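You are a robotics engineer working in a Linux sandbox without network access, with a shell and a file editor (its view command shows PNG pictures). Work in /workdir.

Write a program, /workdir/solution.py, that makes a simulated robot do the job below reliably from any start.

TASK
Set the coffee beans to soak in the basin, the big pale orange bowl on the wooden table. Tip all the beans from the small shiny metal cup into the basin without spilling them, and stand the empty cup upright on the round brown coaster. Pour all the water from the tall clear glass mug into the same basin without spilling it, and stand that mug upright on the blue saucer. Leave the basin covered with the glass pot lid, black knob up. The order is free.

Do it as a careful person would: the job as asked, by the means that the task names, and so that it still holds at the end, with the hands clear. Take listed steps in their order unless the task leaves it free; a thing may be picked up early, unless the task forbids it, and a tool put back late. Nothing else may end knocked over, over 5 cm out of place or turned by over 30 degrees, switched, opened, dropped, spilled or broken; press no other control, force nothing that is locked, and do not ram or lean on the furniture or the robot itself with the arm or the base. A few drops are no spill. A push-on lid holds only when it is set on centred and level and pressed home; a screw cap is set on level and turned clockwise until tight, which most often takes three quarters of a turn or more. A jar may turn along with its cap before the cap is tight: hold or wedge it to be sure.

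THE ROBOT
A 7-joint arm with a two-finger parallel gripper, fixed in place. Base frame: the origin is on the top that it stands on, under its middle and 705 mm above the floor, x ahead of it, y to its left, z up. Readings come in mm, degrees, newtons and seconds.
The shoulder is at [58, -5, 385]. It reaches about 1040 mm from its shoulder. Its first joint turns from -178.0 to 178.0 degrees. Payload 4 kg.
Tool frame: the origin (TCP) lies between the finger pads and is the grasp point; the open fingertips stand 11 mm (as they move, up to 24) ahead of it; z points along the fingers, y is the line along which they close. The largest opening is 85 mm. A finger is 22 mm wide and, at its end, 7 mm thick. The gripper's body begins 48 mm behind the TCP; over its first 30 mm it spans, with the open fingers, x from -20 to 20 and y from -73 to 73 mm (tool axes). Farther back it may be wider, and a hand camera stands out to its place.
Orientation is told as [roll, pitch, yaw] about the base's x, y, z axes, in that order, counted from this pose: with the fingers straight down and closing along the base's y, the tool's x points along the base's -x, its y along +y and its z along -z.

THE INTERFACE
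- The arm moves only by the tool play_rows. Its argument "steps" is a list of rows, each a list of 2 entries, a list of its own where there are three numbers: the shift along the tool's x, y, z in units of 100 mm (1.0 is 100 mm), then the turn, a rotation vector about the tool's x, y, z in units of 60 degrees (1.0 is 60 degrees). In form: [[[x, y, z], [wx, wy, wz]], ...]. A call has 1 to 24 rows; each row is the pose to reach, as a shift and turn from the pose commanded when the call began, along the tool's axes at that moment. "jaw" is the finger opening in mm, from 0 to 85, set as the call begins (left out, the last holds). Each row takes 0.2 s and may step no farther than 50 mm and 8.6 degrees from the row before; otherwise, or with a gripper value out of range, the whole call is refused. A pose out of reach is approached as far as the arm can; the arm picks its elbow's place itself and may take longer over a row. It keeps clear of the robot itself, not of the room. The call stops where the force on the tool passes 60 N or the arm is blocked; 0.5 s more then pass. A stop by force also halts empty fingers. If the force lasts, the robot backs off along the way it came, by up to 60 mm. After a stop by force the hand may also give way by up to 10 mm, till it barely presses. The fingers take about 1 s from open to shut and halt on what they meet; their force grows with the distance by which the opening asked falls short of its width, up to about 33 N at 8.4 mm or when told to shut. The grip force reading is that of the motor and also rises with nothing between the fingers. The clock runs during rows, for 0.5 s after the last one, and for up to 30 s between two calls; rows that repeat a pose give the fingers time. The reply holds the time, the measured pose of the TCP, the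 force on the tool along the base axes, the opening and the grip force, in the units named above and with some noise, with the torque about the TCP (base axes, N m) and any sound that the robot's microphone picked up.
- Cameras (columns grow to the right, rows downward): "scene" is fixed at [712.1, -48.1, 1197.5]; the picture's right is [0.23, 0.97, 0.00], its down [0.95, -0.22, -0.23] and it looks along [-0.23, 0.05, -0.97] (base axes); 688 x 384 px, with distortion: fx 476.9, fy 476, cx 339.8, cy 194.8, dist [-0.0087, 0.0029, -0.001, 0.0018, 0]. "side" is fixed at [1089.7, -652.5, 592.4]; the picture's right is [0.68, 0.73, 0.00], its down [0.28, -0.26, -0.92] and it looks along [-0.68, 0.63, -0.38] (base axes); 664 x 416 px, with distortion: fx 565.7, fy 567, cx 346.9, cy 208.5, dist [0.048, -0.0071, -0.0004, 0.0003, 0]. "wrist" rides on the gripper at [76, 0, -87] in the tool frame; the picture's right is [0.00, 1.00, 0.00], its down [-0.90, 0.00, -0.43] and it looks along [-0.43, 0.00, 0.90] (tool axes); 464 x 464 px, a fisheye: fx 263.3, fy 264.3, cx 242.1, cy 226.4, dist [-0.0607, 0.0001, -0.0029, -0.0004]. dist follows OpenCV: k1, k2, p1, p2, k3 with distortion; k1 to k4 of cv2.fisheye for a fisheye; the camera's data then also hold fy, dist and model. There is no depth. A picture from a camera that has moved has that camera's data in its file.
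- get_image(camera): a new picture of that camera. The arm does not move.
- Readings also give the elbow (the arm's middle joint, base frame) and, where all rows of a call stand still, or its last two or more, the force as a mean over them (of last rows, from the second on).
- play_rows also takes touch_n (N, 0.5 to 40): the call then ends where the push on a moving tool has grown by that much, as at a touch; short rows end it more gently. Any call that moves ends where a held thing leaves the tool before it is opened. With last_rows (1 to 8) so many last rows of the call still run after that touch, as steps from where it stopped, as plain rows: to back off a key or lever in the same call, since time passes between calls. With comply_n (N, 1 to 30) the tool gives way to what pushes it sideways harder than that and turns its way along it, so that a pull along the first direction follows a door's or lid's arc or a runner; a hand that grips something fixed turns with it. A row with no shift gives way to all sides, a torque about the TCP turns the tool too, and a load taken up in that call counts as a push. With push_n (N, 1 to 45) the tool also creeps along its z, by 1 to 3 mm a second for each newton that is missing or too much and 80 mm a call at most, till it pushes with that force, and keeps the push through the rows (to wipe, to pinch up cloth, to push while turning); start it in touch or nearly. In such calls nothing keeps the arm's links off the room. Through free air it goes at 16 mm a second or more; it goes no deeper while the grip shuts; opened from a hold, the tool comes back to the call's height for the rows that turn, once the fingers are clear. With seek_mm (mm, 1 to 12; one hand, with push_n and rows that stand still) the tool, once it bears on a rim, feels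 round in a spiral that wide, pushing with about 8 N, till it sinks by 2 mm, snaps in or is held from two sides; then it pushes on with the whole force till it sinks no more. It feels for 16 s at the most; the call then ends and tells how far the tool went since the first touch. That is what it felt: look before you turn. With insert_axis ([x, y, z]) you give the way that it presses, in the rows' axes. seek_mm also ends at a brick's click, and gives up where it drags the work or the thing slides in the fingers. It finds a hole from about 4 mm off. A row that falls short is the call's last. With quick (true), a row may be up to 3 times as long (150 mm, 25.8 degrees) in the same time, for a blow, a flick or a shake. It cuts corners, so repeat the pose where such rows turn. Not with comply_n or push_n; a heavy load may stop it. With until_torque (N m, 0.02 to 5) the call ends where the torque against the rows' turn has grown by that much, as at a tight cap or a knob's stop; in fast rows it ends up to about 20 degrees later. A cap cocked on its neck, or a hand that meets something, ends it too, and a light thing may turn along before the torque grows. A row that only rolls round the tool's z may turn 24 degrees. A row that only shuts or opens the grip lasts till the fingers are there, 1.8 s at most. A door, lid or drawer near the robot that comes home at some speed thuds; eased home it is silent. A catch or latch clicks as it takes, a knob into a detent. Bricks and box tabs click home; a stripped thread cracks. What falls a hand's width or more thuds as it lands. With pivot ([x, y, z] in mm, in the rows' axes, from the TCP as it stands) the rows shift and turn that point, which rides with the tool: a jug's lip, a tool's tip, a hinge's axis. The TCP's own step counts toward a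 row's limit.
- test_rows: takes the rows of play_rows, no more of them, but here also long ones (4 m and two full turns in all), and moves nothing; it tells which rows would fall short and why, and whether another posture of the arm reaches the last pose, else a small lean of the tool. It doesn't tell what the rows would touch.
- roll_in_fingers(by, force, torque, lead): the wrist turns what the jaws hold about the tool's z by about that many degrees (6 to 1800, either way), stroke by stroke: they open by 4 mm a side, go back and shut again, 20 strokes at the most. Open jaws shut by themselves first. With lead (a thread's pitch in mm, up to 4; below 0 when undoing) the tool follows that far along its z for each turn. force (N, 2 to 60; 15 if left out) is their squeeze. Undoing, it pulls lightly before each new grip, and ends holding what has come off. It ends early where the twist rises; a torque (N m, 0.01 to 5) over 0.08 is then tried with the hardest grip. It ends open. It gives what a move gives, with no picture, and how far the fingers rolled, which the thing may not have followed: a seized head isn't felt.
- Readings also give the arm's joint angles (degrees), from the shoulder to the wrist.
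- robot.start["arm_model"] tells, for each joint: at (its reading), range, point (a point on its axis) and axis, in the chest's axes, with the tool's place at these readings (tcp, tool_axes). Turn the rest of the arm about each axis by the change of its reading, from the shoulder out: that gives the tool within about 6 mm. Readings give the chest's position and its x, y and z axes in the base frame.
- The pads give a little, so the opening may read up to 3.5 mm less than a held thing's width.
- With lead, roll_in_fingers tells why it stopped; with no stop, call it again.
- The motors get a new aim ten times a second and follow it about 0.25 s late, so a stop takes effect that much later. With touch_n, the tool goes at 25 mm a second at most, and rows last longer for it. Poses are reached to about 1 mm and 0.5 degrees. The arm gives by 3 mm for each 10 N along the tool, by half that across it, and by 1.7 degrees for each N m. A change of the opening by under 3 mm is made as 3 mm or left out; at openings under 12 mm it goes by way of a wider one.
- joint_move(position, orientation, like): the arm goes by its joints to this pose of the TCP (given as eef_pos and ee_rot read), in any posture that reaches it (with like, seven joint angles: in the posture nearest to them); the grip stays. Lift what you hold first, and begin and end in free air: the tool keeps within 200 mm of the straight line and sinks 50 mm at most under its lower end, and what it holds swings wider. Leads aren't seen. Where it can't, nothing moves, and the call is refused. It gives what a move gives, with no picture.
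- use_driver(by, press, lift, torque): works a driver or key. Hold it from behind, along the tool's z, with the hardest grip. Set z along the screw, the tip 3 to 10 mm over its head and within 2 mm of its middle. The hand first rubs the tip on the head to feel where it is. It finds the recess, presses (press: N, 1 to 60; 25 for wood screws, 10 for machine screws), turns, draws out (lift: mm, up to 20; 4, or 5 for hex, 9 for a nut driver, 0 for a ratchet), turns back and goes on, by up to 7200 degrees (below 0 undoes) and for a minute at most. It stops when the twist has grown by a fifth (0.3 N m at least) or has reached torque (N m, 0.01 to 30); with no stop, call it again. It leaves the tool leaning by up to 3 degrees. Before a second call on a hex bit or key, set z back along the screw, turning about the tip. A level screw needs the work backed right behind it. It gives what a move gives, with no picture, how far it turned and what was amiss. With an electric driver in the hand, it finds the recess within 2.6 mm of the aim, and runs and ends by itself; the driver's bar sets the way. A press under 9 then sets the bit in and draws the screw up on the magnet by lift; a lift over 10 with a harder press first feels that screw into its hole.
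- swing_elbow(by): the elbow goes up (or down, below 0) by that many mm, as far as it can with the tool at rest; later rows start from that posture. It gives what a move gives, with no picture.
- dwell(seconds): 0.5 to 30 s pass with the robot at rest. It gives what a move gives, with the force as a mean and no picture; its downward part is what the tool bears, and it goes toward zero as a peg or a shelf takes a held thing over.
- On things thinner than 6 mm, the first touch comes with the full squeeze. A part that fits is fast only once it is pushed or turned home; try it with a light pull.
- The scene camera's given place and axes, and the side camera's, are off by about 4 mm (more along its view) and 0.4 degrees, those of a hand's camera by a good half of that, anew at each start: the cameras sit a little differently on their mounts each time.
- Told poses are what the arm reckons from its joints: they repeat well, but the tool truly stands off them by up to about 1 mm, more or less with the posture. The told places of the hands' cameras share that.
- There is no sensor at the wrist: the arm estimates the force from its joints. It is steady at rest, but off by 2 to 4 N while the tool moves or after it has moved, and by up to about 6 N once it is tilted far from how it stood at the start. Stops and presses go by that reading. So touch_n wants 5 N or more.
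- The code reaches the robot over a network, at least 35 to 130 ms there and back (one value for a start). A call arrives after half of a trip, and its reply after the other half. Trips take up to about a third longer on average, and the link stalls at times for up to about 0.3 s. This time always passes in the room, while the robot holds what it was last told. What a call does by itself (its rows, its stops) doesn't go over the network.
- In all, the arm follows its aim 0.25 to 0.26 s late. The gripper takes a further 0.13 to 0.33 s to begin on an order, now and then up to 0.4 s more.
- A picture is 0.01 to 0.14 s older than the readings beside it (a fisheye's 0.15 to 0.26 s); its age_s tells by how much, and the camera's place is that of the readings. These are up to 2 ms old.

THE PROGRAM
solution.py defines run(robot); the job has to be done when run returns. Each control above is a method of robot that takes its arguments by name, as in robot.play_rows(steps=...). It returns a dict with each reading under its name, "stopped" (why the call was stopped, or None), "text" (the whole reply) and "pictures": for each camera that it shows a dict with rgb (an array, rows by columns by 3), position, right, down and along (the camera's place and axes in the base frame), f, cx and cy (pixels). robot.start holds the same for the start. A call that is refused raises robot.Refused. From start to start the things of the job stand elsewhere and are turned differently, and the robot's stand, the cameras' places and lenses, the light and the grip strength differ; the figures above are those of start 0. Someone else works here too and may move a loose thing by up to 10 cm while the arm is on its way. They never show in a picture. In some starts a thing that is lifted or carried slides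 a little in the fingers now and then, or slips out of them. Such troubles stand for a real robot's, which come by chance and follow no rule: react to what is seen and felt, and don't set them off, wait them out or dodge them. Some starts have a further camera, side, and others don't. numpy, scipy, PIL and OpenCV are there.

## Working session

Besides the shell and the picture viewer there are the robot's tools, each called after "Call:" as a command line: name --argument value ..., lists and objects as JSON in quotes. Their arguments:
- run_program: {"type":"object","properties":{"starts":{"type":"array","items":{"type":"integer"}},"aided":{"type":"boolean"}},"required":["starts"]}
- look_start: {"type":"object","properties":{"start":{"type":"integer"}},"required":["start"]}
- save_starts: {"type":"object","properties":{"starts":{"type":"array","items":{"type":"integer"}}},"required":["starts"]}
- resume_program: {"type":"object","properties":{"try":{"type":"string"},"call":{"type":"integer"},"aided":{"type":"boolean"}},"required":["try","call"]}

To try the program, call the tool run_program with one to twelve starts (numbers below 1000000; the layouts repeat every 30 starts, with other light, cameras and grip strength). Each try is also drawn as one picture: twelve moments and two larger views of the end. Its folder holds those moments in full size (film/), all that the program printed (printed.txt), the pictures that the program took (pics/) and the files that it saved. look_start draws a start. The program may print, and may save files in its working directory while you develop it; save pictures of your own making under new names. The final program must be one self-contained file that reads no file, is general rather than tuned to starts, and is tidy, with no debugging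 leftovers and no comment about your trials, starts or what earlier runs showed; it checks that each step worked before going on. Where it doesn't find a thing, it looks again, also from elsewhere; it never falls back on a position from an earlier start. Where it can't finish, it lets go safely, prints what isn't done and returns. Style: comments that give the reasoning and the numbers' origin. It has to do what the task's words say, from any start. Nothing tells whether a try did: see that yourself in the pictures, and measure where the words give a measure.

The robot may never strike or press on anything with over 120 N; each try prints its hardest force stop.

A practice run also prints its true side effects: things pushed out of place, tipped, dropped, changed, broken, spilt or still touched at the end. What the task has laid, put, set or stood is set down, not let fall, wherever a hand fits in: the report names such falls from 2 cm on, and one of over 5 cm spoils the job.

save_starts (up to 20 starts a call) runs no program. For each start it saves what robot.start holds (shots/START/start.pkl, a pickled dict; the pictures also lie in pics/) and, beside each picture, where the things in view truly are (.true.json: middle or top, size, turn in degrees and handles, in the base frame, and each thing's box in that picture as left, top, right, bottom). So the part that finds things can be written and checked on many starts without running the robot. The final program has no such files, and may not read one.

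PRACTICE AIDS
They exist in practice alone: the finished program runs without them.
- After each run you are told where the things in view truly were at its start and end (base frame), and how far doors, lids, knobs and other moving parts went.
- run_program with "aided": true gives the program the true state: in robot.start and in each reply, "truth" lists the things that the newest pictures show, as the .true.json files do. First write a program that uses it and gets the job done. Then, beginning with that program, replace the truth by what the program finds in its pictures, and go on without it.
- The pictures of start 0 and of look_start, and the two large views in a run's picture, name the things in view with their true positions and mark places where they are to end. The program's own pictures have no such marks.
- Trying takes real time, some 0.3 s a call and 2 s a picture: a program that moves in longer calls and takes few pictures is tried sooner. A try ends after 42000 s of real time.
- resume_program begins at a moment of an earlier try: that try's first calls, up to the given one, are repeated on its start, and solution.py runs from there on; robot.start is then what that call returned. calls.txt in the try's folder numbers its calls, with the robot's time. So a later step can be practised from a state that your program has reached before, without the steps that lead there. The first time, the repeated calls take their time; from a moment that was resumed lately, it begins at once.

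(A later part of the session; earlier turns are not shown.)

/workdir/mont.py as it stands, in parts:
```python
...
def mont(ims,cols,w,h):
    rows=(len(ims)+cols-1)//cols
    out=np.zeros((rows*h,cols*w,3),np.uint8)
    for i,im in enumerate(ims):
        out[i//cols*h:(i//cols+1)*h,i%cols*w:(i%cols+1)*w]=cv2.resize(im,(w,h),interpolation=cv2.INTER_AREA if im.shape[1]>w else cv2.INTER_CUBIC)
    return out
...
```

View /workdir/v/side.png

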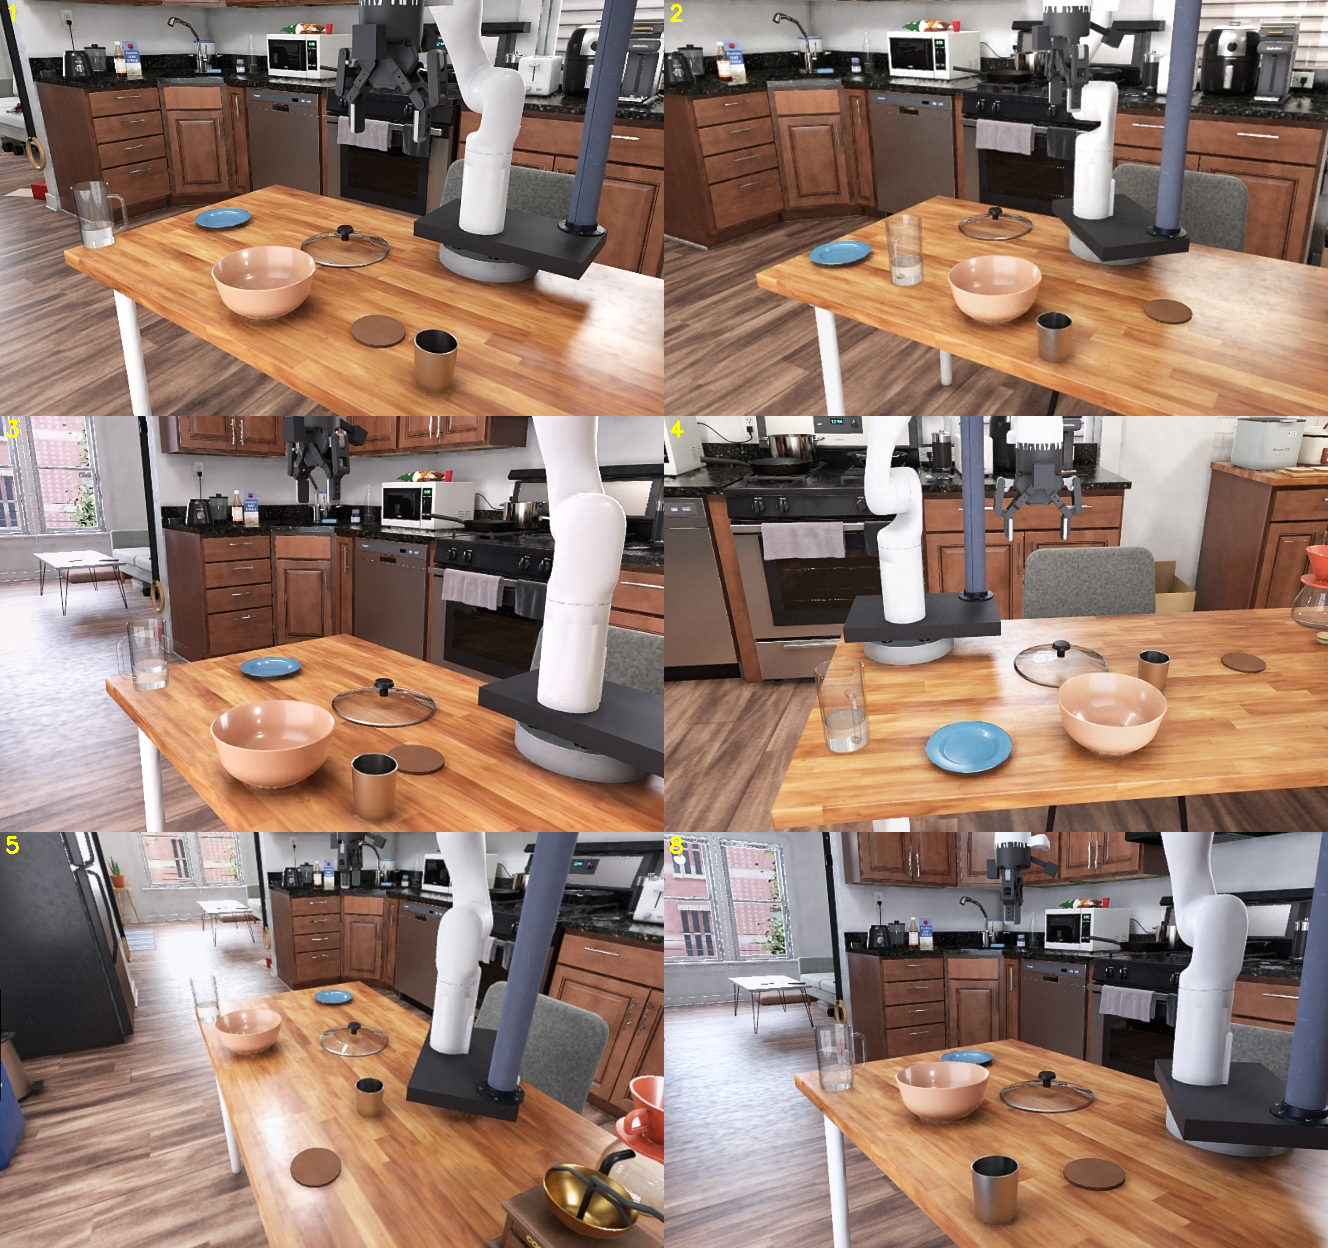

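View /workdir/v/mug.png

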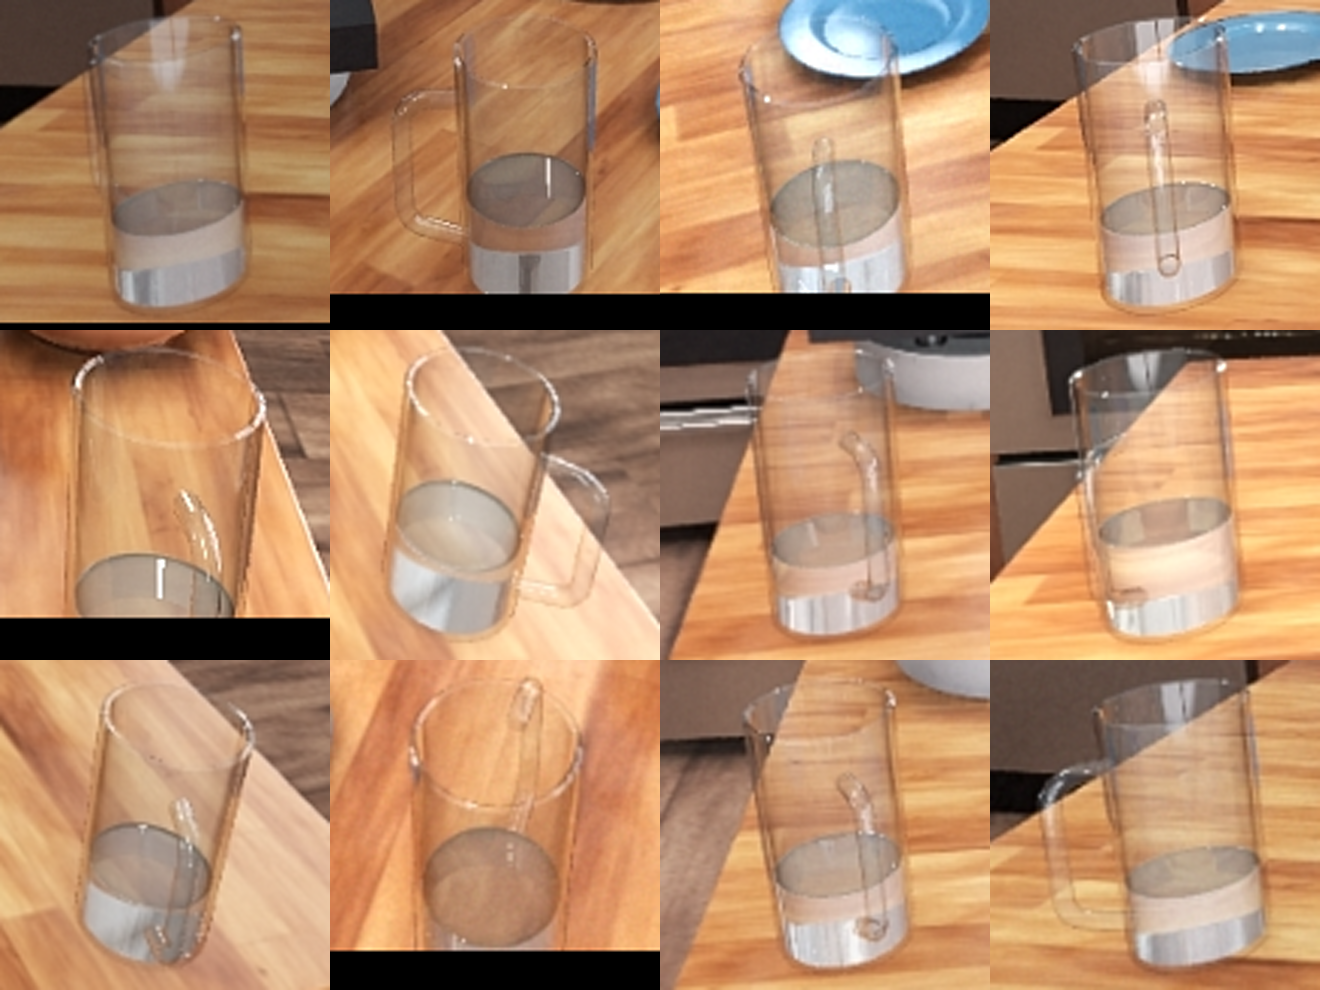

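```bash
cd /workdir; python3 -c "
import cv2,numpy as np
a=[cv2.imread(f'v/{n}.png')[:330] for n in ['cup','lid','bowl']]
cv2.imwrite('v/t.png',np.vstack(a))"
```

```text
(no output)
```

View /workdir/v/t.png

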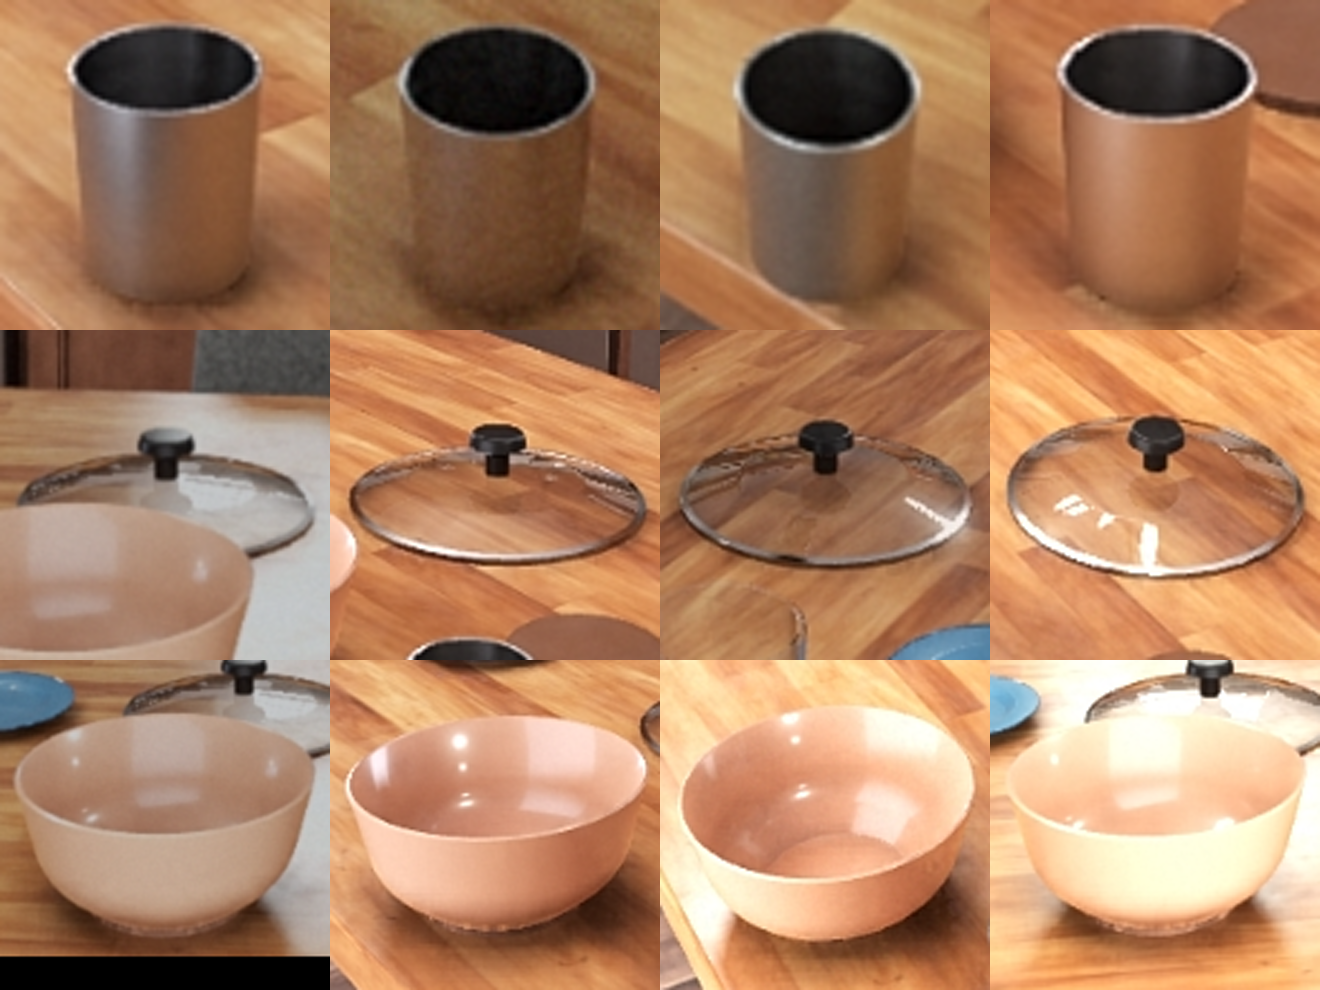

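```bash
cd /workdir; cat > kin0.py <<'E'
import pickle,numpy as np
from scipy.spatial.transform import Rotation as Rot
np.set_printoptions(precision=2,suppress=True,linewidth=150)
for s in [0,1,2,7]:
    st=pickle.load(open(f'shots/{s}/start.pkl','rb')); m=st['arm_model']
    at=np.array(m['at']);P=np.array(m['point']);A=np.array(m['axis'])
    R=np.eye(3);t=np.zeros(3);print(at)
    for i in range(7):
        p=R@P[i]+t;a=R@A[i];print(i,p+[0,0,385],a)
        Ri=Rot.from_rotvec(a/np.linalg.norm(a)*np.radians(-at[i])).as_matrix()
        R=Ri@R;t=Ri@(t-p)+p
    print(R@np.array(m['tcp'])+t+[0,0,385],(R@np.array(m['tool_axes']).T).T)
for s in range(40):
    st=pickle.load(open(f'shots/{s}/start.pkl','rb'));print(s,st['joint angles'], st['pictures']['wrist']['f'],st['pictures']['wrist']['rgb'].shape,st['pictures']['wrist']['position']-st['eef_pos'],st['pictures']['wrist']['along'])
E
python3 kin0.py
```

```text
[ -21.58   26.89   24.38   75.81  -10.93   79.53 -134.43]
0 [ 60.    0.  256.7] [0. 0. 1.]
1 [ 59.98  -5.39 385.  ] [0. 1. 0.]
2 [ 59.99 -11.71 595.46] [-0.  0. -1.]
3 [ 60.04  -5.36 805.81] [0. 1. 0.]
4 [  60.09    0.98 1014.2 ] [-0. -0. -1.]
5 [  60.03    1.21 1120.16] [0. 1. 0.]
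6 [  60.06    1.4  1287.66] [-0. -0. -1.]
[  60.02    1.49 1429.66] [[-1.  0.  0.]
 [-0. -1.  0.]
 [ 0.  0.  1.]]
[-29.48  31.05 -57.58  83.77  26.36  79.43 150.89]
0 [ 60.    0.  256.7] [0. 0. 1.]
1 [ 60.05  -5.37 385.  ] [0. 1. 0.]
2 [ 59.98 -11.71 595.41] [-0.  0. -1.]
3 [ 59.95  -5.35 805.78] [0. 1. 0.]
4 [  59.99    0.97 1014.25] [-0. -0. -1.]
5 [  59.93    1.16 1120.14] [0. 1. 0.]
6 [  59.88    1.31 1287.64] [ 0. -0. -1.]
[  59.9     1.28 1429.64] [[-1. -0. -0.]
 [ 0. -1.  0.]
 [-0.  0.  1.]]
[ 57.59  15.16  -2.68  81.63   0.7   83.27 119.8 ]
0 [ 60.    0.  256.7] [0. 0. 1.]
1 [ 59.96  -5.35 385.  ] [0. 1. 0.]
2 [ 59.94 -11.77 595.42] [ 0. -0. -1.]
3 [ 59.96  -5.44 805.76] [ 0.  1. -0.]
4 [  59.85    0.99 1014.17] [ 0. -0. -1.]
5 [  59.85    1.24 1120.16] [-0.  1. -0.]
6 [  59.82    1.4  1287.66] [ 0. -0. -1.]
[  59.76    1.43 1429.66] [[-1. -0. -0.]
 [ 0. -1.  0.]
 [-0.  0.  1.]]
[ -57.25   17.05    5.5    88.02   -1.66   75.06 -117.04]
0 [ 60.    0.  256.7] [0. 0. 1.]
1 [ 60.    -5.35 385.  ] [0. 1. 0.]
2 [ 59.96 -11.71 595.44] [ 0. -0. -1.]
3 [ 60.02  -5.38 805.77] [0. 1. 0.]
4 [  60.05    1.01 1014.14] [-0.  0. -1.]
5 [  60.04    1.17 1120.11] [0. 1. 0.]
6 [  60.02    1.37 1287.51] [-0.  0. -1.]
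[  60.01    1.36 1429.61] [[-1.  0.  0.]
 [-0. -1. -0.]
 [ 0. -0.  1.]]
0 [-21.6, 26.9, 24.4, 75.8, -10.9, 79.5, -134.4] 263.3 (464, 464, 3) [-76.4   0.2  88.6] [ 0.43 -0.   -0.9 ]
1 [-29.5, 31.1, -57.6, 83.8, 26.4, 79.4, 150.9] 263.3 (464, 464, 3) [-75.5   1.   88.6] [ 0.43 -0.   -0.9 ]
2 [57.6, 15.2, -2.7, 81.6, 0.7, 83.3, 119.8] 263.3 (464, 464, 3) [-76.3   0.3  88.6] [ 0.43 -0.   -0.9 ]
3 [-47.8, 15.0, 3.3, 85.3, -0.8, 79.6, -128.9] 263.3 (464, 464, 3) [-76.    0.7  88.5] [ 0.43 -0.   -0.9 ]
4 [32.3, 13.4, -12.0, 101.1, 3.0, 65.8, 134.7] 263.3 (464, 464, 3) [-76.5  -0.1  88.6] [ 0.43 -0.   -0.9 ]
5 [-16.4, 13.5, 24.0, 84.2, -5.5, 83.4, -139.5] 263.3 (464, 464, 3) [-75.   -0.1  88.6] [ 0.43  0.   -0.9 ]
6 [9.5, 27.9, 38.9, 79.4, -17.5, 78.7, -150.5] 263.3 (464, 464, 3) [-76.7  -0.2  88.6] [ 0.43 -0.   -0.9 ]
7 [-57.3, 17.0, 5.5, 88.0, -1.7, 75.1, -117.0] 263.3 (464, 464, 3) [-75.1   0.2  88.3] [ 0.43  0.   -0.9 ]
8 [17.4, 18.2, 53.6, 93.8, -15.1, 75.6, -141.4] 263.3 (464, 464, 3) [-75.6  -0.9  88.4] [ 0.43  0.   -0.9 ]
9 [-17.5, 27.1, 29.1, 75.5, -12.9, 80.6, -134.0] 263.3 (464, 464, 3) [-76.2   0.8  88.7] [ 0.43 -0.   -0.9 ]
10 [10.6, 25.8, -29.1, 69.0, 12.3, 88.1, 142.3] 263.3 (464, 464, 3) [-76.4   0.2  88.4] [ 0.43  0.   -0.9 ]
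11 [-49.9, 17.3, 3.8, 93.1, -1.1, 69.5, -126.1] 263.3 (464, 464, 3) [-76.4   0.7  88.4] [ 0.43 -0.   -0.9 ]
12 [-67.6, 20.0, 25.3, 80.2, -8.5, 81.7, -87.3] 263.3 (464, 464, 3) [-75.4   0.6  88.4] [ 0.43 -0.   -0.9 ]
13 [-31.5, 26.5, 16.4, 73.2, -7.3, 81.4, -132.6] 263.3 (464, 464, 3) [-75.2   0.5  88.5] [ 0.43 -0.   -0.9 ]
14 [-45.1, 48.9, -93.7, 86.0, 49.0, 95.2, 135.4] 263.3 (464, 464, 3) [-76.1  -0.3  88.7] [ 0.43 -0.   -0.9 ]
15 [0.7, 12.0, 18.0, 83.1, -3.7, 85.6, -162.9] 263.3 (464, 464, 3) [-75.7  -1.   88.7] [ 0.43  0.   -0.9 ]
16 [13.4, 27.4, 47.8, 76.3, -20.1, 84.8, -147.1] 263.3 (464, 464, 3) [-76.3  -0.4  88.2] [ 0.43  0.   -0.9 ]
17 [-76.6, 6.9, 7.9, 88.4, -1.0, 84.7, -95.5] 263.3 (464, 464, 3) [-75.3   0.6  88.8] [ 0.43  0.   -0.9 ]
18 [-67.6, 17.7, 4.1, 84.4, -1.3, 78.0, -108.3] 263.3 (464, 464, 3) [-75.5   0.6  88.6] [ 0.43 -0.   -0.9 ]
19 [-45.4, 15.3, 6.0, 87.2, -1.7, 77.6, -128.6] 263.3 (464, 464, 3) [-75.8  -0.6  88.3] [ 0.43 -0.   -0.9 ]
20 [-82.9, 21.4, 5.5, 87.4, -2.1, 71.3, -91.4] 263.3 (464, 464, 3) [-75.6  -0.7  88.7] [ 0.43 -0.   -0.9 ]
21 [-27.4, 13.6, 18.3, 80.3, -4.2, 86.8, -134.6] 263.3 (464, 464, 3) [-76.3   0.1  88.3] [ 0.43 -0.   -0.9 ]
22 [-53.3, 17.4, 3.6, 91.9, -1.2, 70.6, -122.9] 263.3 (464, 464, 3) [-75.1   0.6  88.2] [ 0.43 -0.   -0.9 ]
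23 [-80.0, 19.8, 22.9, 78.1, -7.6, 83.5, -77.6] 263.3 (464, 464, 3) [-76.4   0.4  88.5] [ 0.43 -0.   -0.9 ]
24 [-84.5, 8.2, 6.8, 90.6, -1.0, 81.3, -88.6] 263.3 (464, 464, 3) [-74.7  -0.9  88.9] [ 0.43 -0.   -0.9 ]
25 [-44.9, 31.2, -85.6, 82.5, 31.3, 94.2, 142.5] 263.3 (464, 464, 3) [-75.8   0.7  88.4] [ 0.43  0.   -0.9 ]
26 [15.2, 24.5, -25.8, 85.0, 10.9, 73.0, 137.8] 263.3 (464, 464, 3) [-74.9   0.   88.4] [ 0.43  0.   -0.9 ]
27 [20.6, 15.9, 46.6, 92.2, -11.7, 77.0, -152.5] 263.3 (464, 464, 3) [-74.7  -0.3  89. ] [ 0.43 -0.   -0.9 ]
28 [-45.7, 16.3, 21.6, 77.4, -5.9, 87.4, -113.2] 263.3 (464, 464, 3) [-75.7  -0.9  88.8] [ 0.43 -0.   -0.9 ]
29 [-29.6, 13.4, 12.9, 81.5, -3.0, 85.4, -137.6] 263.3 (464, 464, 3) [-76.8   0.5  88.7] [ 0.43  0.   -0.9 ]
30 [47.7, 17.8, -4.8, 93.8, 1.6, 68.4, 127.1] 263.3 (464, 464, 3) [-75.7  -1.   89. ] [ 0.43 -0.   -0.9 ]
31 [23.3, 17.9, 42.3, 80.9, -11.9, 85.8, -161.6] 263.3 (464, 464, 3) [-76.5   0.3  88.9] [ 0.43  0.   -0.9 ]
32 [47.3, 15.4, -3.1, 86.6, 0.8, 78.0, 129.6] 263.3 (464, 464, 3) [-75.4  -1.   88.8] [ 0.43  0.   -0.9 ]
33 [-51.3, 15.5, 4.8, 97.4, -1.4, 67.2, -123.6] 263.3 (464, 464, 3) [-76.3   0.5  88.4] [ 0.43 -0.   -0.9 ]
34 [68.2, 19.9, -3.0, 82.2, 1.1, 77.9, 108.8] 263.3 (464, 464, 3) [-75.4  -0.8  88.8] [ 0.43 -0.   -0.9 ]
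35 [-47.5, 15.5, 4.3, 87.7, -1.1, 76.8, -128.1] 263.3 (464, 464, 3) [-76.5  -0.1  88.6] [ 0.43 -0.   -0.9 ]
36 [18.3, 27.4, 48.1, 79.6, -20.3, 81.8, -150.5] 263.3 (464, 464, 3) [-76.3  -0.6  88.4] [ 0.43  0.   -0.9 ]
37 [-8.7, 28.2, 33.4, 79.7, -15.5, 76.7, -137.5] 263.3 (464, 464, 3) [-74.8  -0.5  88.8] [ 0.43 -0.   -0.9 ]
38 [-35.6, 33.4, -82.4, 79.9, 33.1, 94.3, 137.6] 263.3 (464, 464, 3) [-76.1  -0.3  88.3] [ 0.43  0.   -0.9 ]
39 [125.3, -42.1, 80.6, 88.5, 41.9, 97.4, 138.6] 263.3 (464, 464, 3) [-75.8   0.8  88.2] [ 0.43  0.   -0.9 ]
```

```bash
mkdir -p /workdir/dev; cd /workdir; cat > dev/base.py <<'E'
import numpy as np, cv2, pickle, time
from scipy.spatial.transform import Rotation as Rot
np.set_printoptions(precision=1,suppress=True,linewidth=170)
R0=np.diag([-1.,1,-1])
def rv(v): return Rot.from_rotvec(v).as_matrix()
def R_of(rpy): return Rot.from_euler('xyz',rpy,degrees=True).as_matrix()@R0
def rpy_of(R): return Rot.from_matrix(R@R0).as_euler('xyz',degrees=True)
def aim(az,el):
    a,e=np.radians([az,el]); h=np.array([np.cos(a),np.sin(a),0]); up=np.array([0,0,1.])
    z=h*np.cos(e)-up*np.sin(e); x=h*np.sin(e)+up*np.cos(e)
    return np.column_stack([x,np.cross(z,x),z])
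class A:
    def __init__(s,robot):
        s.r=robot; s.last=robot.start
    @property
    def p(s): return np.array(s.last['eef_pos'],float)
    @property
    def R(s): return R_of(s.last['ee_rot'])
    def call(s,name,**kw):
        s.last=getattr(s.r,name)(**kw); return s.last
    def rows(s,poses,p,R):
        return [[(R.T@(a-p)/100).tolist(),(Rot.from_matrix(R.T@B).as_rotvec()/np.radians(60)).tolist()] for a,B in poses]
    def play(s,poses,**kw):
        for i in range(0,len(poses),24):
            o=s.call('play_rows',steps=s.rows(poses[i:i+24],s.p,s.R),**kw)
            if o['stopped']: break
        return o
    def line(s,p,R=None,mm=35,deg=7,**kw):
        R=s.R if R is None else R
        p=np.array(p,float); w=Rot.from_matrix(R@s.R.T).as_rotvec()
        n=int(max(1,np.ceil(np.linalg.norm(p-s.p)/mm),np.ceil(np.degrees(np.linalg.norm(w))/deg)))
        return s.play([(s.p+(p-s.p)*k/n,rv(w*k/n)@s.R) for k in range(1,n+1)],**kw)
    def jm(s,p,R,like=None):
        kw={} if like is None else {'like':[float(x) for x in like]}
        return s.call('joint_move',position=[float(x) for x in p],orientation=rpy_of(R).tolist(),**kw)
E
cat > solution.py <<'E'
import sys,os; sys.path.insert(0,'/workdir/dev')
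from base import *
def run(robot):
    a=A(robot); print(os.getcwd(), list(robot.start)); print(robot.start.get('truth'))
    def show(o): print(o['text'].replace('\n',' | ')[:900], list(o['pictures']), [k for k in o if k not in ('text','pictures')])
    o=a.jm([600,-200,330],aim(-20,90),like=[20,20,0,80,0,80,0]); show(o)
    o=a.call('get_image',camera='side'); show(o)
    o=a.line([820,-400,330],aim(-30,60)); show(o)
    o=a.line([860,-440,400],aim(-43,0)); show(o)
    a.call('get_image',camera='side');a.call('get_image',camera='scene')
    o=a.line([760,-250,400],aim(40,0)); show(o)
    a.call('get_image',camera='side');a.call('get_image',camera='scene')
    o=a.line([760,-250,400],aim(40,0)@rv([0,0,np.pi/2])); show(o)
    a.call('get_image',camera='side');a.call('get_image',camera='scene')
    o=robot.test_rows(steps=[[[0,0,1],[0,0,0]],[[0,0,6],[0,0,0]]]); print(o)
    o=a.line([500,-200,350],aim(-30,90)); show(o)
    o=a.line([200,-265,250],aim(-60,90)); show(o)
    a.call('get_image',camera='wrist')
E
```

```text
(no output)
```

Call:
run_program --starts '[0]' --aided true

```text
start 0: the program crashed; ended at 8 s after 2 calls; force stops 0; side effects: none; picture: runs/003_start0/film.png
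truly, at the start (base frame, mm): cup of coffee beans middle [771.0, 96.0, 35.0], turned 61.0 degrees; popcorn bowl middle [554.0, -18.0, 43.0], turned -60.0 degrees; cork coaster middle [636.0, 383.0, 3.0], turned -62.0 degrees; glass mug middle [174.0, -263.0, 75.0], turned 176.0 degrees; saucer middle [386.0, -147.0, 8.0], turned 52.0 degrees; glass pot lid middle [354.0, 141.0, 28.0], turned -135.0 degrees
truly, at the end (base frame, mm): cup of coffee beans middle [771.0, 96.0, 35.0], turned 61.0 degrees; popcorn bowl middle [554.0, -18.0, 43.0], turned -60.0 degrees; cork coaster middle [636.0, 383.0, 3.0], turned -62.0 degrees; glass mug middle [174.0, -263.0, 75.0], turned 176.0 degrees; saucer middle [386.0, -147.0, 8.0], turned 52.0 degrees; glass pot lid middle [354.0, 141.0, 28.0], turned -135.0 degrees
/workdir/runs/003_start0 ['stopped', 'text', 't', 'eef_pos', 'ee_rot', 'contact_force', 'moment', 'finger_gap', 'grip_force', 'joint angles', 'elbow', 'chest position', 'chest axes', 'truth', 'pictures', 'arm_model']
[{'name': 'cup of coffee beans', 'centre': [771.0, 96.0, 35.0], 'size': [64.0, 62.0, 70.0], 'yaw': 61.0, 'tilt': 0, 'foot_top_z': [0.0, 70.0]}, {'name': 'popcorn bowl', 'centre': [554.0, -18.0, 43.0], 'size': [190.0, 185.0, 86.0], 'yaw': -60.0, 'tilt': 0, 'foot_top_z': [0.0, 86.0]}, {'name': 'cork coaster', 'centre': [636.0, 383.0, 3.0], 'size': [96.0, 96.0, 6.0], 'yaw': -62.0, 'tilt': 0, 'foot_top_z': [0.0, 6.0]}, {'name': 'glass mug', 'centre': [174.0, -263.0, 75.0], 'size': [117.0, 78.0, 150.0], 'yaw': 176.0, 'tilt': 0, 'foot_top_z': [0.0, 150.0], 'handles': [[123.0, -259.0, 86.0]]}, {'name': 'saucer', 'centre': [386.0, -147.0, 8.0], 'size': [150.0, 150.0, 16.0], 'yaw': 52.0, 'tilt': 0, 'foot_top_z': [0.0, 16.0]}, {'name': 'glass pot lid',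 'centre': [354.0, 141.0, 28.0], 'size': [214.0, 214.0, 56.0], 'yaw': -135.0, 'tilt': 0, 'foot_top_z': [0.0, 56.0], 'handles': [[354.0, 141.0, 48.0]]}]
t: 8.1 | eef_pos: [599.6, -200.5, 330.0] | ee_rot: [-0.1, -0.2, 160.0] | contact_force: [-0.5, -0.1, 1.1] | moment: [-0.04, -0.12, 0.01] | finger_gap: 85.3 | grip_force: 0.1 | joint angles: [-7.5, 41.1, 27.2, 63.5, -17.9, 79.4, 12.2] | elbow: [336.1, -43.1, 699.9] | chest position: [0.0, 0.2, 384.9] | chest axes: [[1.0, 0.0, 0.0], [0.0, 1.0, 0.0], [0.0, 0.0, 1.0]] [] ['stopped', 't', 'eef_pos', 'ee_rot', 'contact_force', 'moment', 'finger_gap', 'grip_force', 'joint angles', 'elbow', 'chest position', 'chest axes', 'truth']
taken ['side'] ['stopped', 'taken', 'truth']
Traceback (most recent call last):
  File "solution.py", line 8, in run
    o=a.line([820,-400,330],aim(-30,60)); show(o)
  File "/workdir/dev/base.py", line 30, in line
    p=np.array(p,float); w=Rot.from_matrix(R@s.R.T).as_rotvec()
                                             ^^^
  File "/workdir/dev/base.py", line 18, in R
    def R(s): return R_of(s.last['ee_rot'])
                          ~~~~~~^^^^^^^^^^
KeyError: 'ee_rot'
```

```bash
cd /workdir; sed -i "s/s.last=getattr(s.r,name)(\*\*kw); return s.last/o=getattr(s.r,name)(**kw)\n        if 'eef_pos' in o: s.last=o\n        return o/" dev/base.py; sed -i "s/; print(robot.start.get('truth'))//; s/, \[k for k in o if k not in ('text','pictures')\]//; s/list(robot.start)/''/" solution.py
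```

```text
(no output)
```

Call:
run_program --starts '[0]' --aided true

```text
start 0: the program ran to its end; ended at 27 s after 16 calls; force stops 0; side effects: none; picture: runs/004_start0/film.png
truly, at the start (base frame, mm): cup of coffee beans middle [771.0, 96.0, 35.0], turned 61.0 degrees; popcorn bowl middle [554.0, -18.0, 43.0], turned -60.0 degrees; cork coaster middle [636.0, 383.0, 3.0], turned -62.0 degrees; glass mug middle [174.0, -263.0, 75.0], turned 176.0 degrees; saucer middle [386.0, -147.0, 8.0], turned 52.0 degrees; glass pot lid middle [354.0, 141.0, 28.0], turned -135.0 degrees
truly, at the end (base frame, mm): cup of coffee beans middle [771.0, 96.0, 35.0], turned 61.0 degrees; popcorn bowl middle [554.0, -18.0, 43.0], turned -60.0 degrees; cork coaster middle [636.0, 383.0, 3.0], turned -62.0 degrees; glass mug middle [174.0, -263.0, 75.0], turned 176.0 degrees; saucer middle [386.0, -147.0, 8.0], turned 52.0 degrees; glass pot lid middle [354.0, 141.0, 28.0], turned -135.0 degrees
ct_force: [-1.6, -1.3, 2.1] | moment: [-0.14, 0.11, -0.12] | finger_gap: 85.3 | grip_force: 0.2 | joint angles: [-42.4, 64.5, 4.2, 57.9, 83.2, -87.4, -147.7] | elbow: [337.1, -260.1, 566.0] | joints allow a turn about the tool's z of: [20.0, -360.0] | chest position: [0.0, 0.2, 384.9] | chest axes: [[1.0, 0.0, 0.0], [0.0, 1.0, 0.0], [0.0, 0.0, 1.0]] []
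{'stopped': None, 'text': 'would fall short: row 2 (row 2: joint 7 at its end (1 is at the shoulder); short by 308.0 mm and 0.0 degrees; no clear posture reaches the last pose from here)', 'would fall short': 'row 2 (row 2: joint 7 at its end (1 is at the shoulder); short by 308.0 mm and 0.0 degrees; no clear posture reaches the last pose from here)', 'truth': [{'name': 'cup of coffee beans', 'centre': [771.0, 96.0, 35.0], 'size': [64.0, 62.0, 70.0], 'yaw': 61.0, 'tilt': 0, 'foot_top_z': [0.0, 70.0]}, {'name': 'popcorn bowl', 'centre': [554.0, -18.0, 43.0], 'size': [190.0, 185.0, 86.0], 'yaw': -60.0, 'tilt': 0, 'foot_top_z': [0.0, 86.0]}, {'name': 'cork coaster', 'centre': [636.0, 383.0, 3.0], 'size': [96.0, 96.0, 6.0], 'yaw': -62.0, 'tilt': 0, 'foot_top_z': [0.0, 6.0]}, {'name': 'glass mug', 'centre': [174.0, -263.0, 75.0], 'size': [117.0, 78.0, 150.0], 'yaw': 176.0, 'tilt': 0, 'foot_top_z': [0.0, 150.0], 'handles': [[123.0, -259.0, 86.0]]}, {'name': 'saucer', 'centre': [386.0, -147.0, 8.0], 'size': [150.0, 150.0, 16.0], 'yaw': 52.0, 'tilt': 0, 'foot_top_z': [0.0, 16.0]}, {'name': 'glass pot lid', 'centre': [354.0, 141.0, 28.0], 'size': [214.0, 214.0, 56.0], 'yaw': -135.0, 'tilt': 0, 'foot_top_z': [0.0, 56.0], 'handles': [[354.0, 141.0, 48.0]]}], 'pictures': {}}
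t: 24.1 | eef_pos: [499.6, -200.1, 350.3] | ee_rot: [0.2, 0.0, 150.1] | contact_force: [-0.3, -0.8, 0.7] | moment: [0.17, -0.11, -0.05] | finger_gap: 85.3 | grip_force: 0.0 | joint angles: [7.0, 32.3, 52.3, 84.1, 154.3, -76.1, -162.9] | elbow: [289.0, 19.9, 738.0] | joints allow a turn about the tool's z of: [40.0, -350.0] | chest position: [0.0, 0.2, 384.9] | chest axes: [[1.0, 0.0, 0.0], [0.0, 1.0, 0.0], [0.0, 0.0, 1.0]] []
t: 26.7 | eef_pos: [200.0, -264.8, 249.4] | ee_rot: [-0.4, 0.2, 119.9] | contact_force: [1.0, 0.2, 0.8] | moment: [-0.02, 0.03, 0.02] | finger_gap: 85.3 | grip_force: 0.1 | joint angles: [-4.9, 27.3, 78.4, 127.8, 144.7, -51.9, -134.7] | elbow: [257.0, -27.0, 756.0] | joints allow a turn about the tool's z of: [90.0, -340.0] | chest position: [0.0, 0.2, 384.9] | chest axes: [[1.0, 0.0, 0.0], [0.0, 1.0, 0.0], [0.0, 0.0, 1.0]] []
```

```bash
cd /workdir/runs/004_start0; ls . pics film; cat printed.txt | cut -c1-330; cat calls.txt | cut -c1-200
```

```text
.:
calls.txt
film
film.png
pics
printed.txt
solution.py

film:
00_0s.png
01_8s.png
02_8s.png
03_14s.png
04_14s.png
05_14s.png
06_17s.png
07_17s.png
08_21s.png
09_27s.png
10_27s.png
11_27s.png

pics:
000_scene.json
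000_scene.png
000_side.json
000_side.png
000_wrist.json
000_wrist.png
003_side.json
003_side.png
007_side.json
007_side.png
008_scene.json
008_scene.png
010_side.json
010_side.png
011_scene.json
011_scene.png
013_side.json
013_side.png
014_scene.json
014_scene.png
019_wrist.json
019_wrist.png
/workdir/runs/004_start0 
t: 8.1 | eef_pos: [599.6, -200.5, 330.0] | ee_rot: [-0.1, -0.2, 160.0] | contact_force: [-0.5, -0.1, 1.1] | moment: [-0.04, -0.12, 0.01] | finger_gap: 85.3 | grip_force: 0.1 | joint angles: [-7.5, 41.1, 27.2, 63.5, -17.9, 79.4, 12.2] | elbow: [336.1, -43.1, 699.9] | chest position: [0.0, 0.2, 384.9] | chest axes: [[1.0, 0.0, 0.0
taken ['side']
t: 10.8 | eef_pos: [820.0, -399.2, 330.5] | ee_rot: [0.1, 30.1, 149.8] | contact_force: [-2.2, 1.1, 3.3] | moment: [0.02, -0.08, 0.03] | finger_gap: 85.3 | grip_force: 0.1 | joint angles: [-26.5, 71.4, 27.3, 3.2, -25.6, 75.6, -2.2] | elbow: [415.0, -184.0, 515.9] | joints allow a turn about the tool's z of: [170.0, -170.0] | che
t: 13.8 | eef_pos: [860.4, -439.8, 401.2] | ee_rot: [-148.6, 89.8, -11.2] | contact_force: [-5.1, 0.0, 2.1] | moment: [0.09, 0.39, 0.59] | finger_gap: 85.3 | grip_force: 0.0 | joint angles: [-10.7, 62.2, 24.5, 67.2, -34.2, -34.6, 6.4] | elbow: [426.0, -74.8, 579.0] | joints allow a turn about the tool's z of: [320.0, -360.0] | c
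t: 17.1 | eef_pos: [759.7, -250.3, 399.8] | ee_rot: [-17.5, 89.6, -157.6] | contact_force: [-0.8, -2.8, 4.3] | moment: [-0.38, 0.39, 0.08] | finger_gap: 85.3 | grip_force: 0.1 | joint angles: [-40.9, 63.9, 7.9, 58.5, 81.3, -88.7, -58.2] | elbow: [342.0, -252.0, 568.9] | joints allow a turn about the tool's z of: [110.0, -290.0] 
t: 20.4 | eef_pos: [761.0, -249.9, 399.7] | ee_rot: [-90.5, -0.1, 129.9] | contact_force: [-1.6, -1.3, 2.1] | moment: [-0.14, 0.11, -0.12] | finger_gap: 85.3 | grip_force: 0.2 | joint angles: [-42.4, 64.5, 4.2, 57.9, 83.2, -87.4, -147.7] | elbow: [337.1, -260.1, 566.0] | joints allow a turn about the tool's z of: [20.0, -360.0] 
{'stopped': None, 'text': 'would fall short: row 2 (row 2: joint 7 at its end (1 is at the shoulder); short by 308.0 mm and 0.0 degrees; no clear posture reaches the last pose from here)', 'would fall short': 'row 2 (row 2: joint 7 at its end (1 is at the shoulder); short by 308.0 mm and 0.0 degrees; no clear posture reaches the
t: 24.1 | eef_pos: [499.6, -200.1, 350.3] | ee_rot: [0.2, 0.0, 150.1] | contact_force: [-0.3, -0.8, 0.7] | moment: [0.17, -0.11, -0.05] | finger_gap: 85.3 | grip_force: 0.0 | joint angles: [7.0, 32.3, 52.3, 84.1, 154.3, -76.1, -162.9] | elbow: [289.0, 19.9, 738.0] | joints allow a turn about the tool's z of: [40.0, -350.0] | che
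t: 26.7 | eef_pos: [200.0, -264.8, 249.4] | ee_rot: [-0.4, 0.2, 119.9] | contact_force: [1.0, 0.2, 0.8] | moment: [-0.02, 0.03, 0.02] | finger_gap: 85.3 | grip_force: 0.1 | joint angles: [-4.9, 27.3, 78.4, 127.8, 144.7, -51.9, -134.7] | elbow: [257.0, -27.0, 756.0] | joints allow a turn about the tool's z of: [90.0, -340.0] | ch
1 8.1 s joint_move
2 8.2 s get_image
3 10.8 s play_rows
4 13.8 s play_rows
5 13.8 s get_image
6 13.9 s get_image
7 17.1 s play_rows
8 17.2 s get_image
9 17.2 s get_image
10 20.4 s play_rows
11 20.5 s get_image
12 20.6 s get_image
13 20.6 s test_rows
14 24.1 s play_rows
15 26.7 s play_rows
16 26.8 s get_image
```

View /workdir/runs/004_start0/film.png

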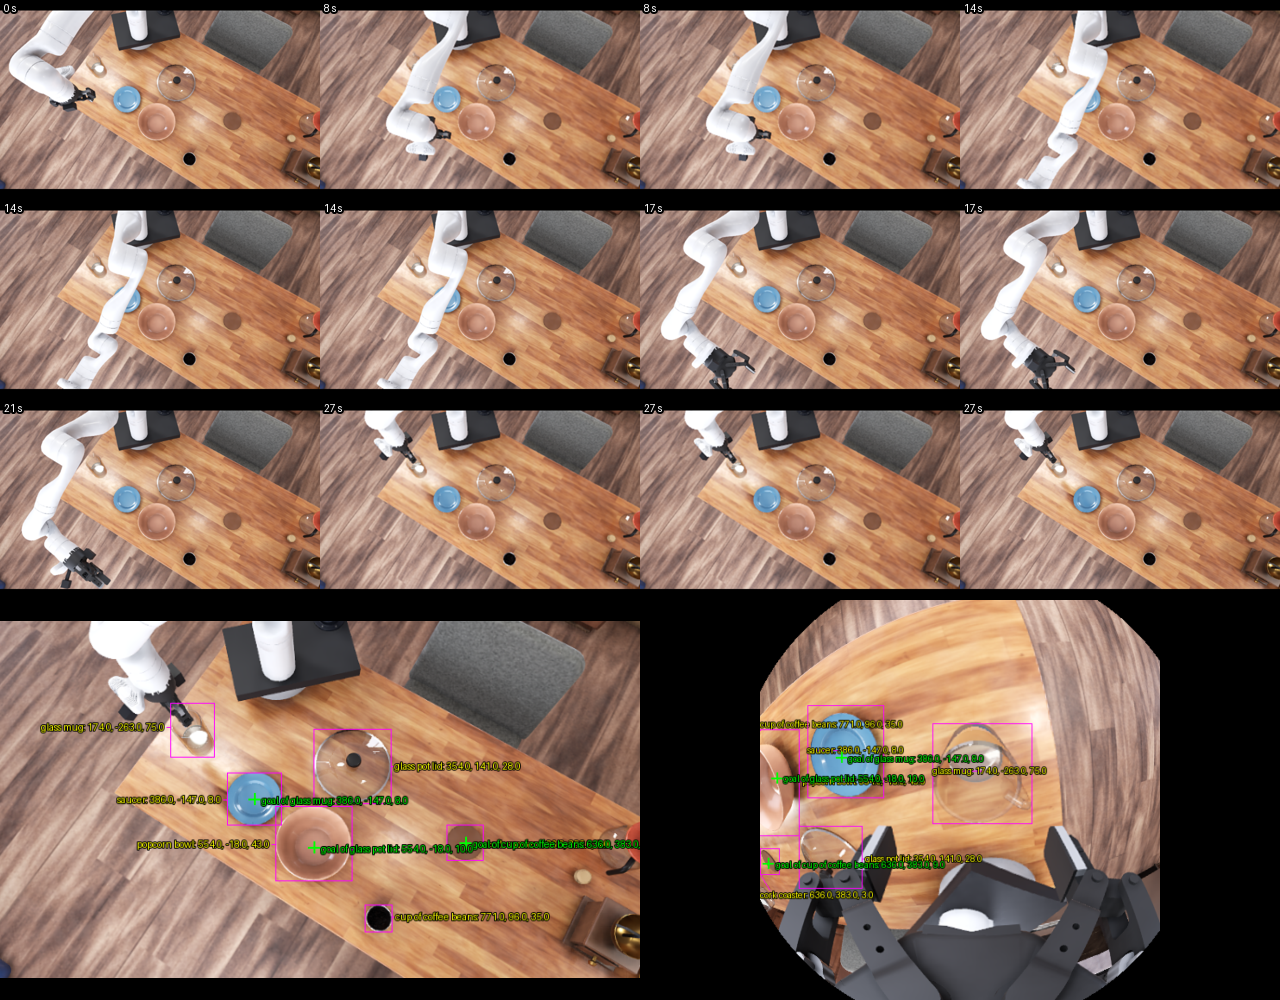

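```bash
cd /workdir; cat > dev/cam.py <<'E'
import numpy as np,cv2,json
def load(path):
    c=json.load(open(path+'.json')); c['rgb']=cv2.imread(path+'.png')[...,::-1].copy(); return c
def project(c,P):
    P=np.asarray(P,float); M=np.array([c['right'],c['down'],c['along']],float)
    q=(P-np.array(c['position']))@M.T; d=c['dist']
    if c['model']=='fisheye':
        r=np.hypot(q[...,0],q[...,1])+1e-9; th=np.arctan2(r,q[...,2]); t2=th*th
        s=th*(1+t2*(d[0]+t2*(d[1]+t2*(d[2]+t2*d[3]))))/r; x,y=q[...,0]*s,q[...,1]*s
    else:
        x,y=q[...,0]/q[...,2],q[...,1]/q[...,2]; r2=x*x+y*y; k=1+r2*(d[0]+r2*(d[1]+r2*d[4]))
        x,y=x*k+2*d[2]*x*y+d[3]*(r2+2*x*x),y*k+d[2]*(r2+2*y*y)+2*d[3]*x*y
    return np.stack([c['f']*x+c['cx'],c['fy']*y+c['cy']],-1)
def plane(c,o,ex,ey,xs,ys):
    X,Y=np.meshgrid(xs,ys); P=np.array(o)+X[...,None]*np.array(ex)+Y[...,None]*np.array(ey)
    uv=project(c,P).astype(np.float32)
    return cv2.remap(c['rgb'],uv[...,0],uv[...,1],cv2.INTER_CUBIC)
E
cat > t.py <<'E'
import sys; sys.path.insert(0,'dev')
from base import *; from cam import *
ims=[]
for f,p,R in [('010_side',[759.7,-250.3,399.8],aim(40,0)),('013_side',[761,-249.9,399.7],aim(40,0)@rv([0,0,np.pi/2]))]:
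    c=load('runs/004_start0/pics/'+f)
    xs=np.arange(-400,50,0.4);ys=np.arange(130,-130,-0.4)
    im=plane(c,p,R[:,2],[0,0,1],xs,ys)[...,::-1].copy()
    for x in range(-400,50,50): 
        cv2.line(im,(int((x+400)/.4),0),(int((x+400)/.4),650),(0,255,0),1); cv2.putText(im,str(x),(int((x+400)/.4),12),0,.45,(0,255,255),1)
    for y in range(-100,101,50): cv2.line(im,(0,int((130-y)/.4)),(2000,int((130-y)/.4)),(0,255,0),1)
    ims.append(im)
cv2.imwrite('v/t.png',np.vstack(ims))
E
python3 t.py
```

```text
(no output)
```

View /workdir/v/t.png

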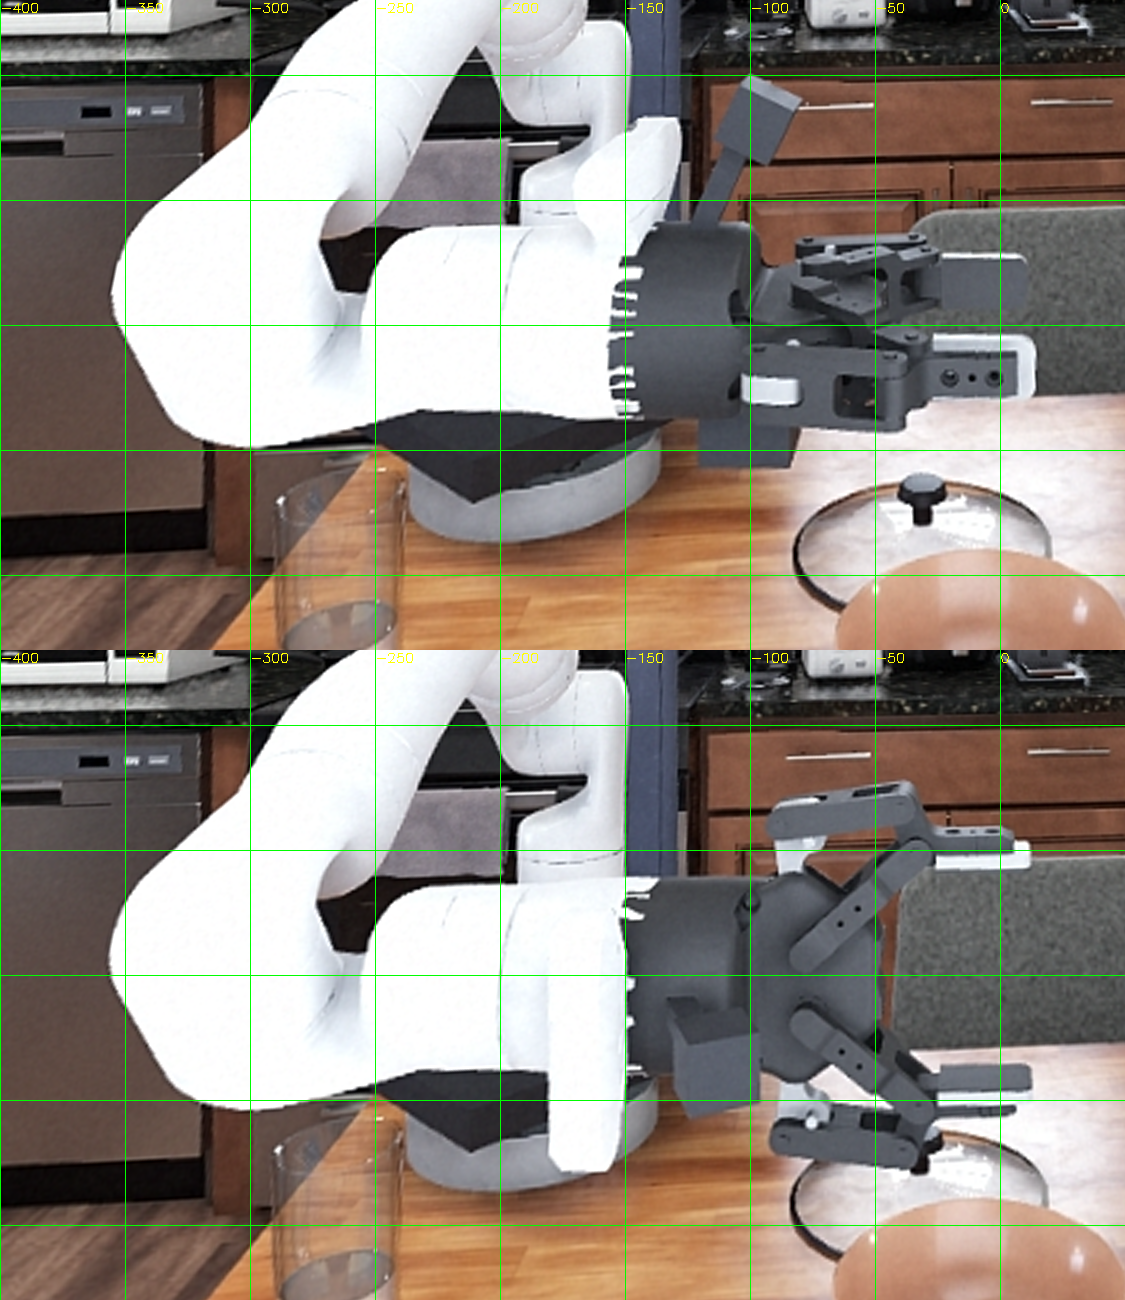

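```bash
cd /workdir; cat > t.py <<'E'
import sys; sys.path.insert(0,'dev')
from base import *; from cam import *; from mont import mont
ims=[]
for s in [1,2,4,5,9,11]:
    c=load(f'shots/{s}/pics/000_scene')
    xs=np.arange(-450,450,2.);ys=np.arange(450,-450,-2.)
    im=plane(c,[0,0,100],[1,0,0],[0,1,0],xs,ys)[...,::-1].copy()
    for x in range(-400,450,100): 
        cv2.line(im,(int((x+450)/2),0),(int((x+450)/2),650),(0,255,0),1); cv2.putText(im,str(x),(int((x+450)/2),12),0,.4,(0,255,255),1)
        cv2.line(im,(0,int((450-x)/2)),(2000,int((450-x)/2)),(0,255,0),1); cv2.putText(im,str(x),(0,int((450-x)/2)),0,.4,(0,255,255),1)
    ims.append(im)
cv2.imwrite('v/t.png',mont(ims,3,450,450))
E
python3 t.py
```

```text
(no output)
```

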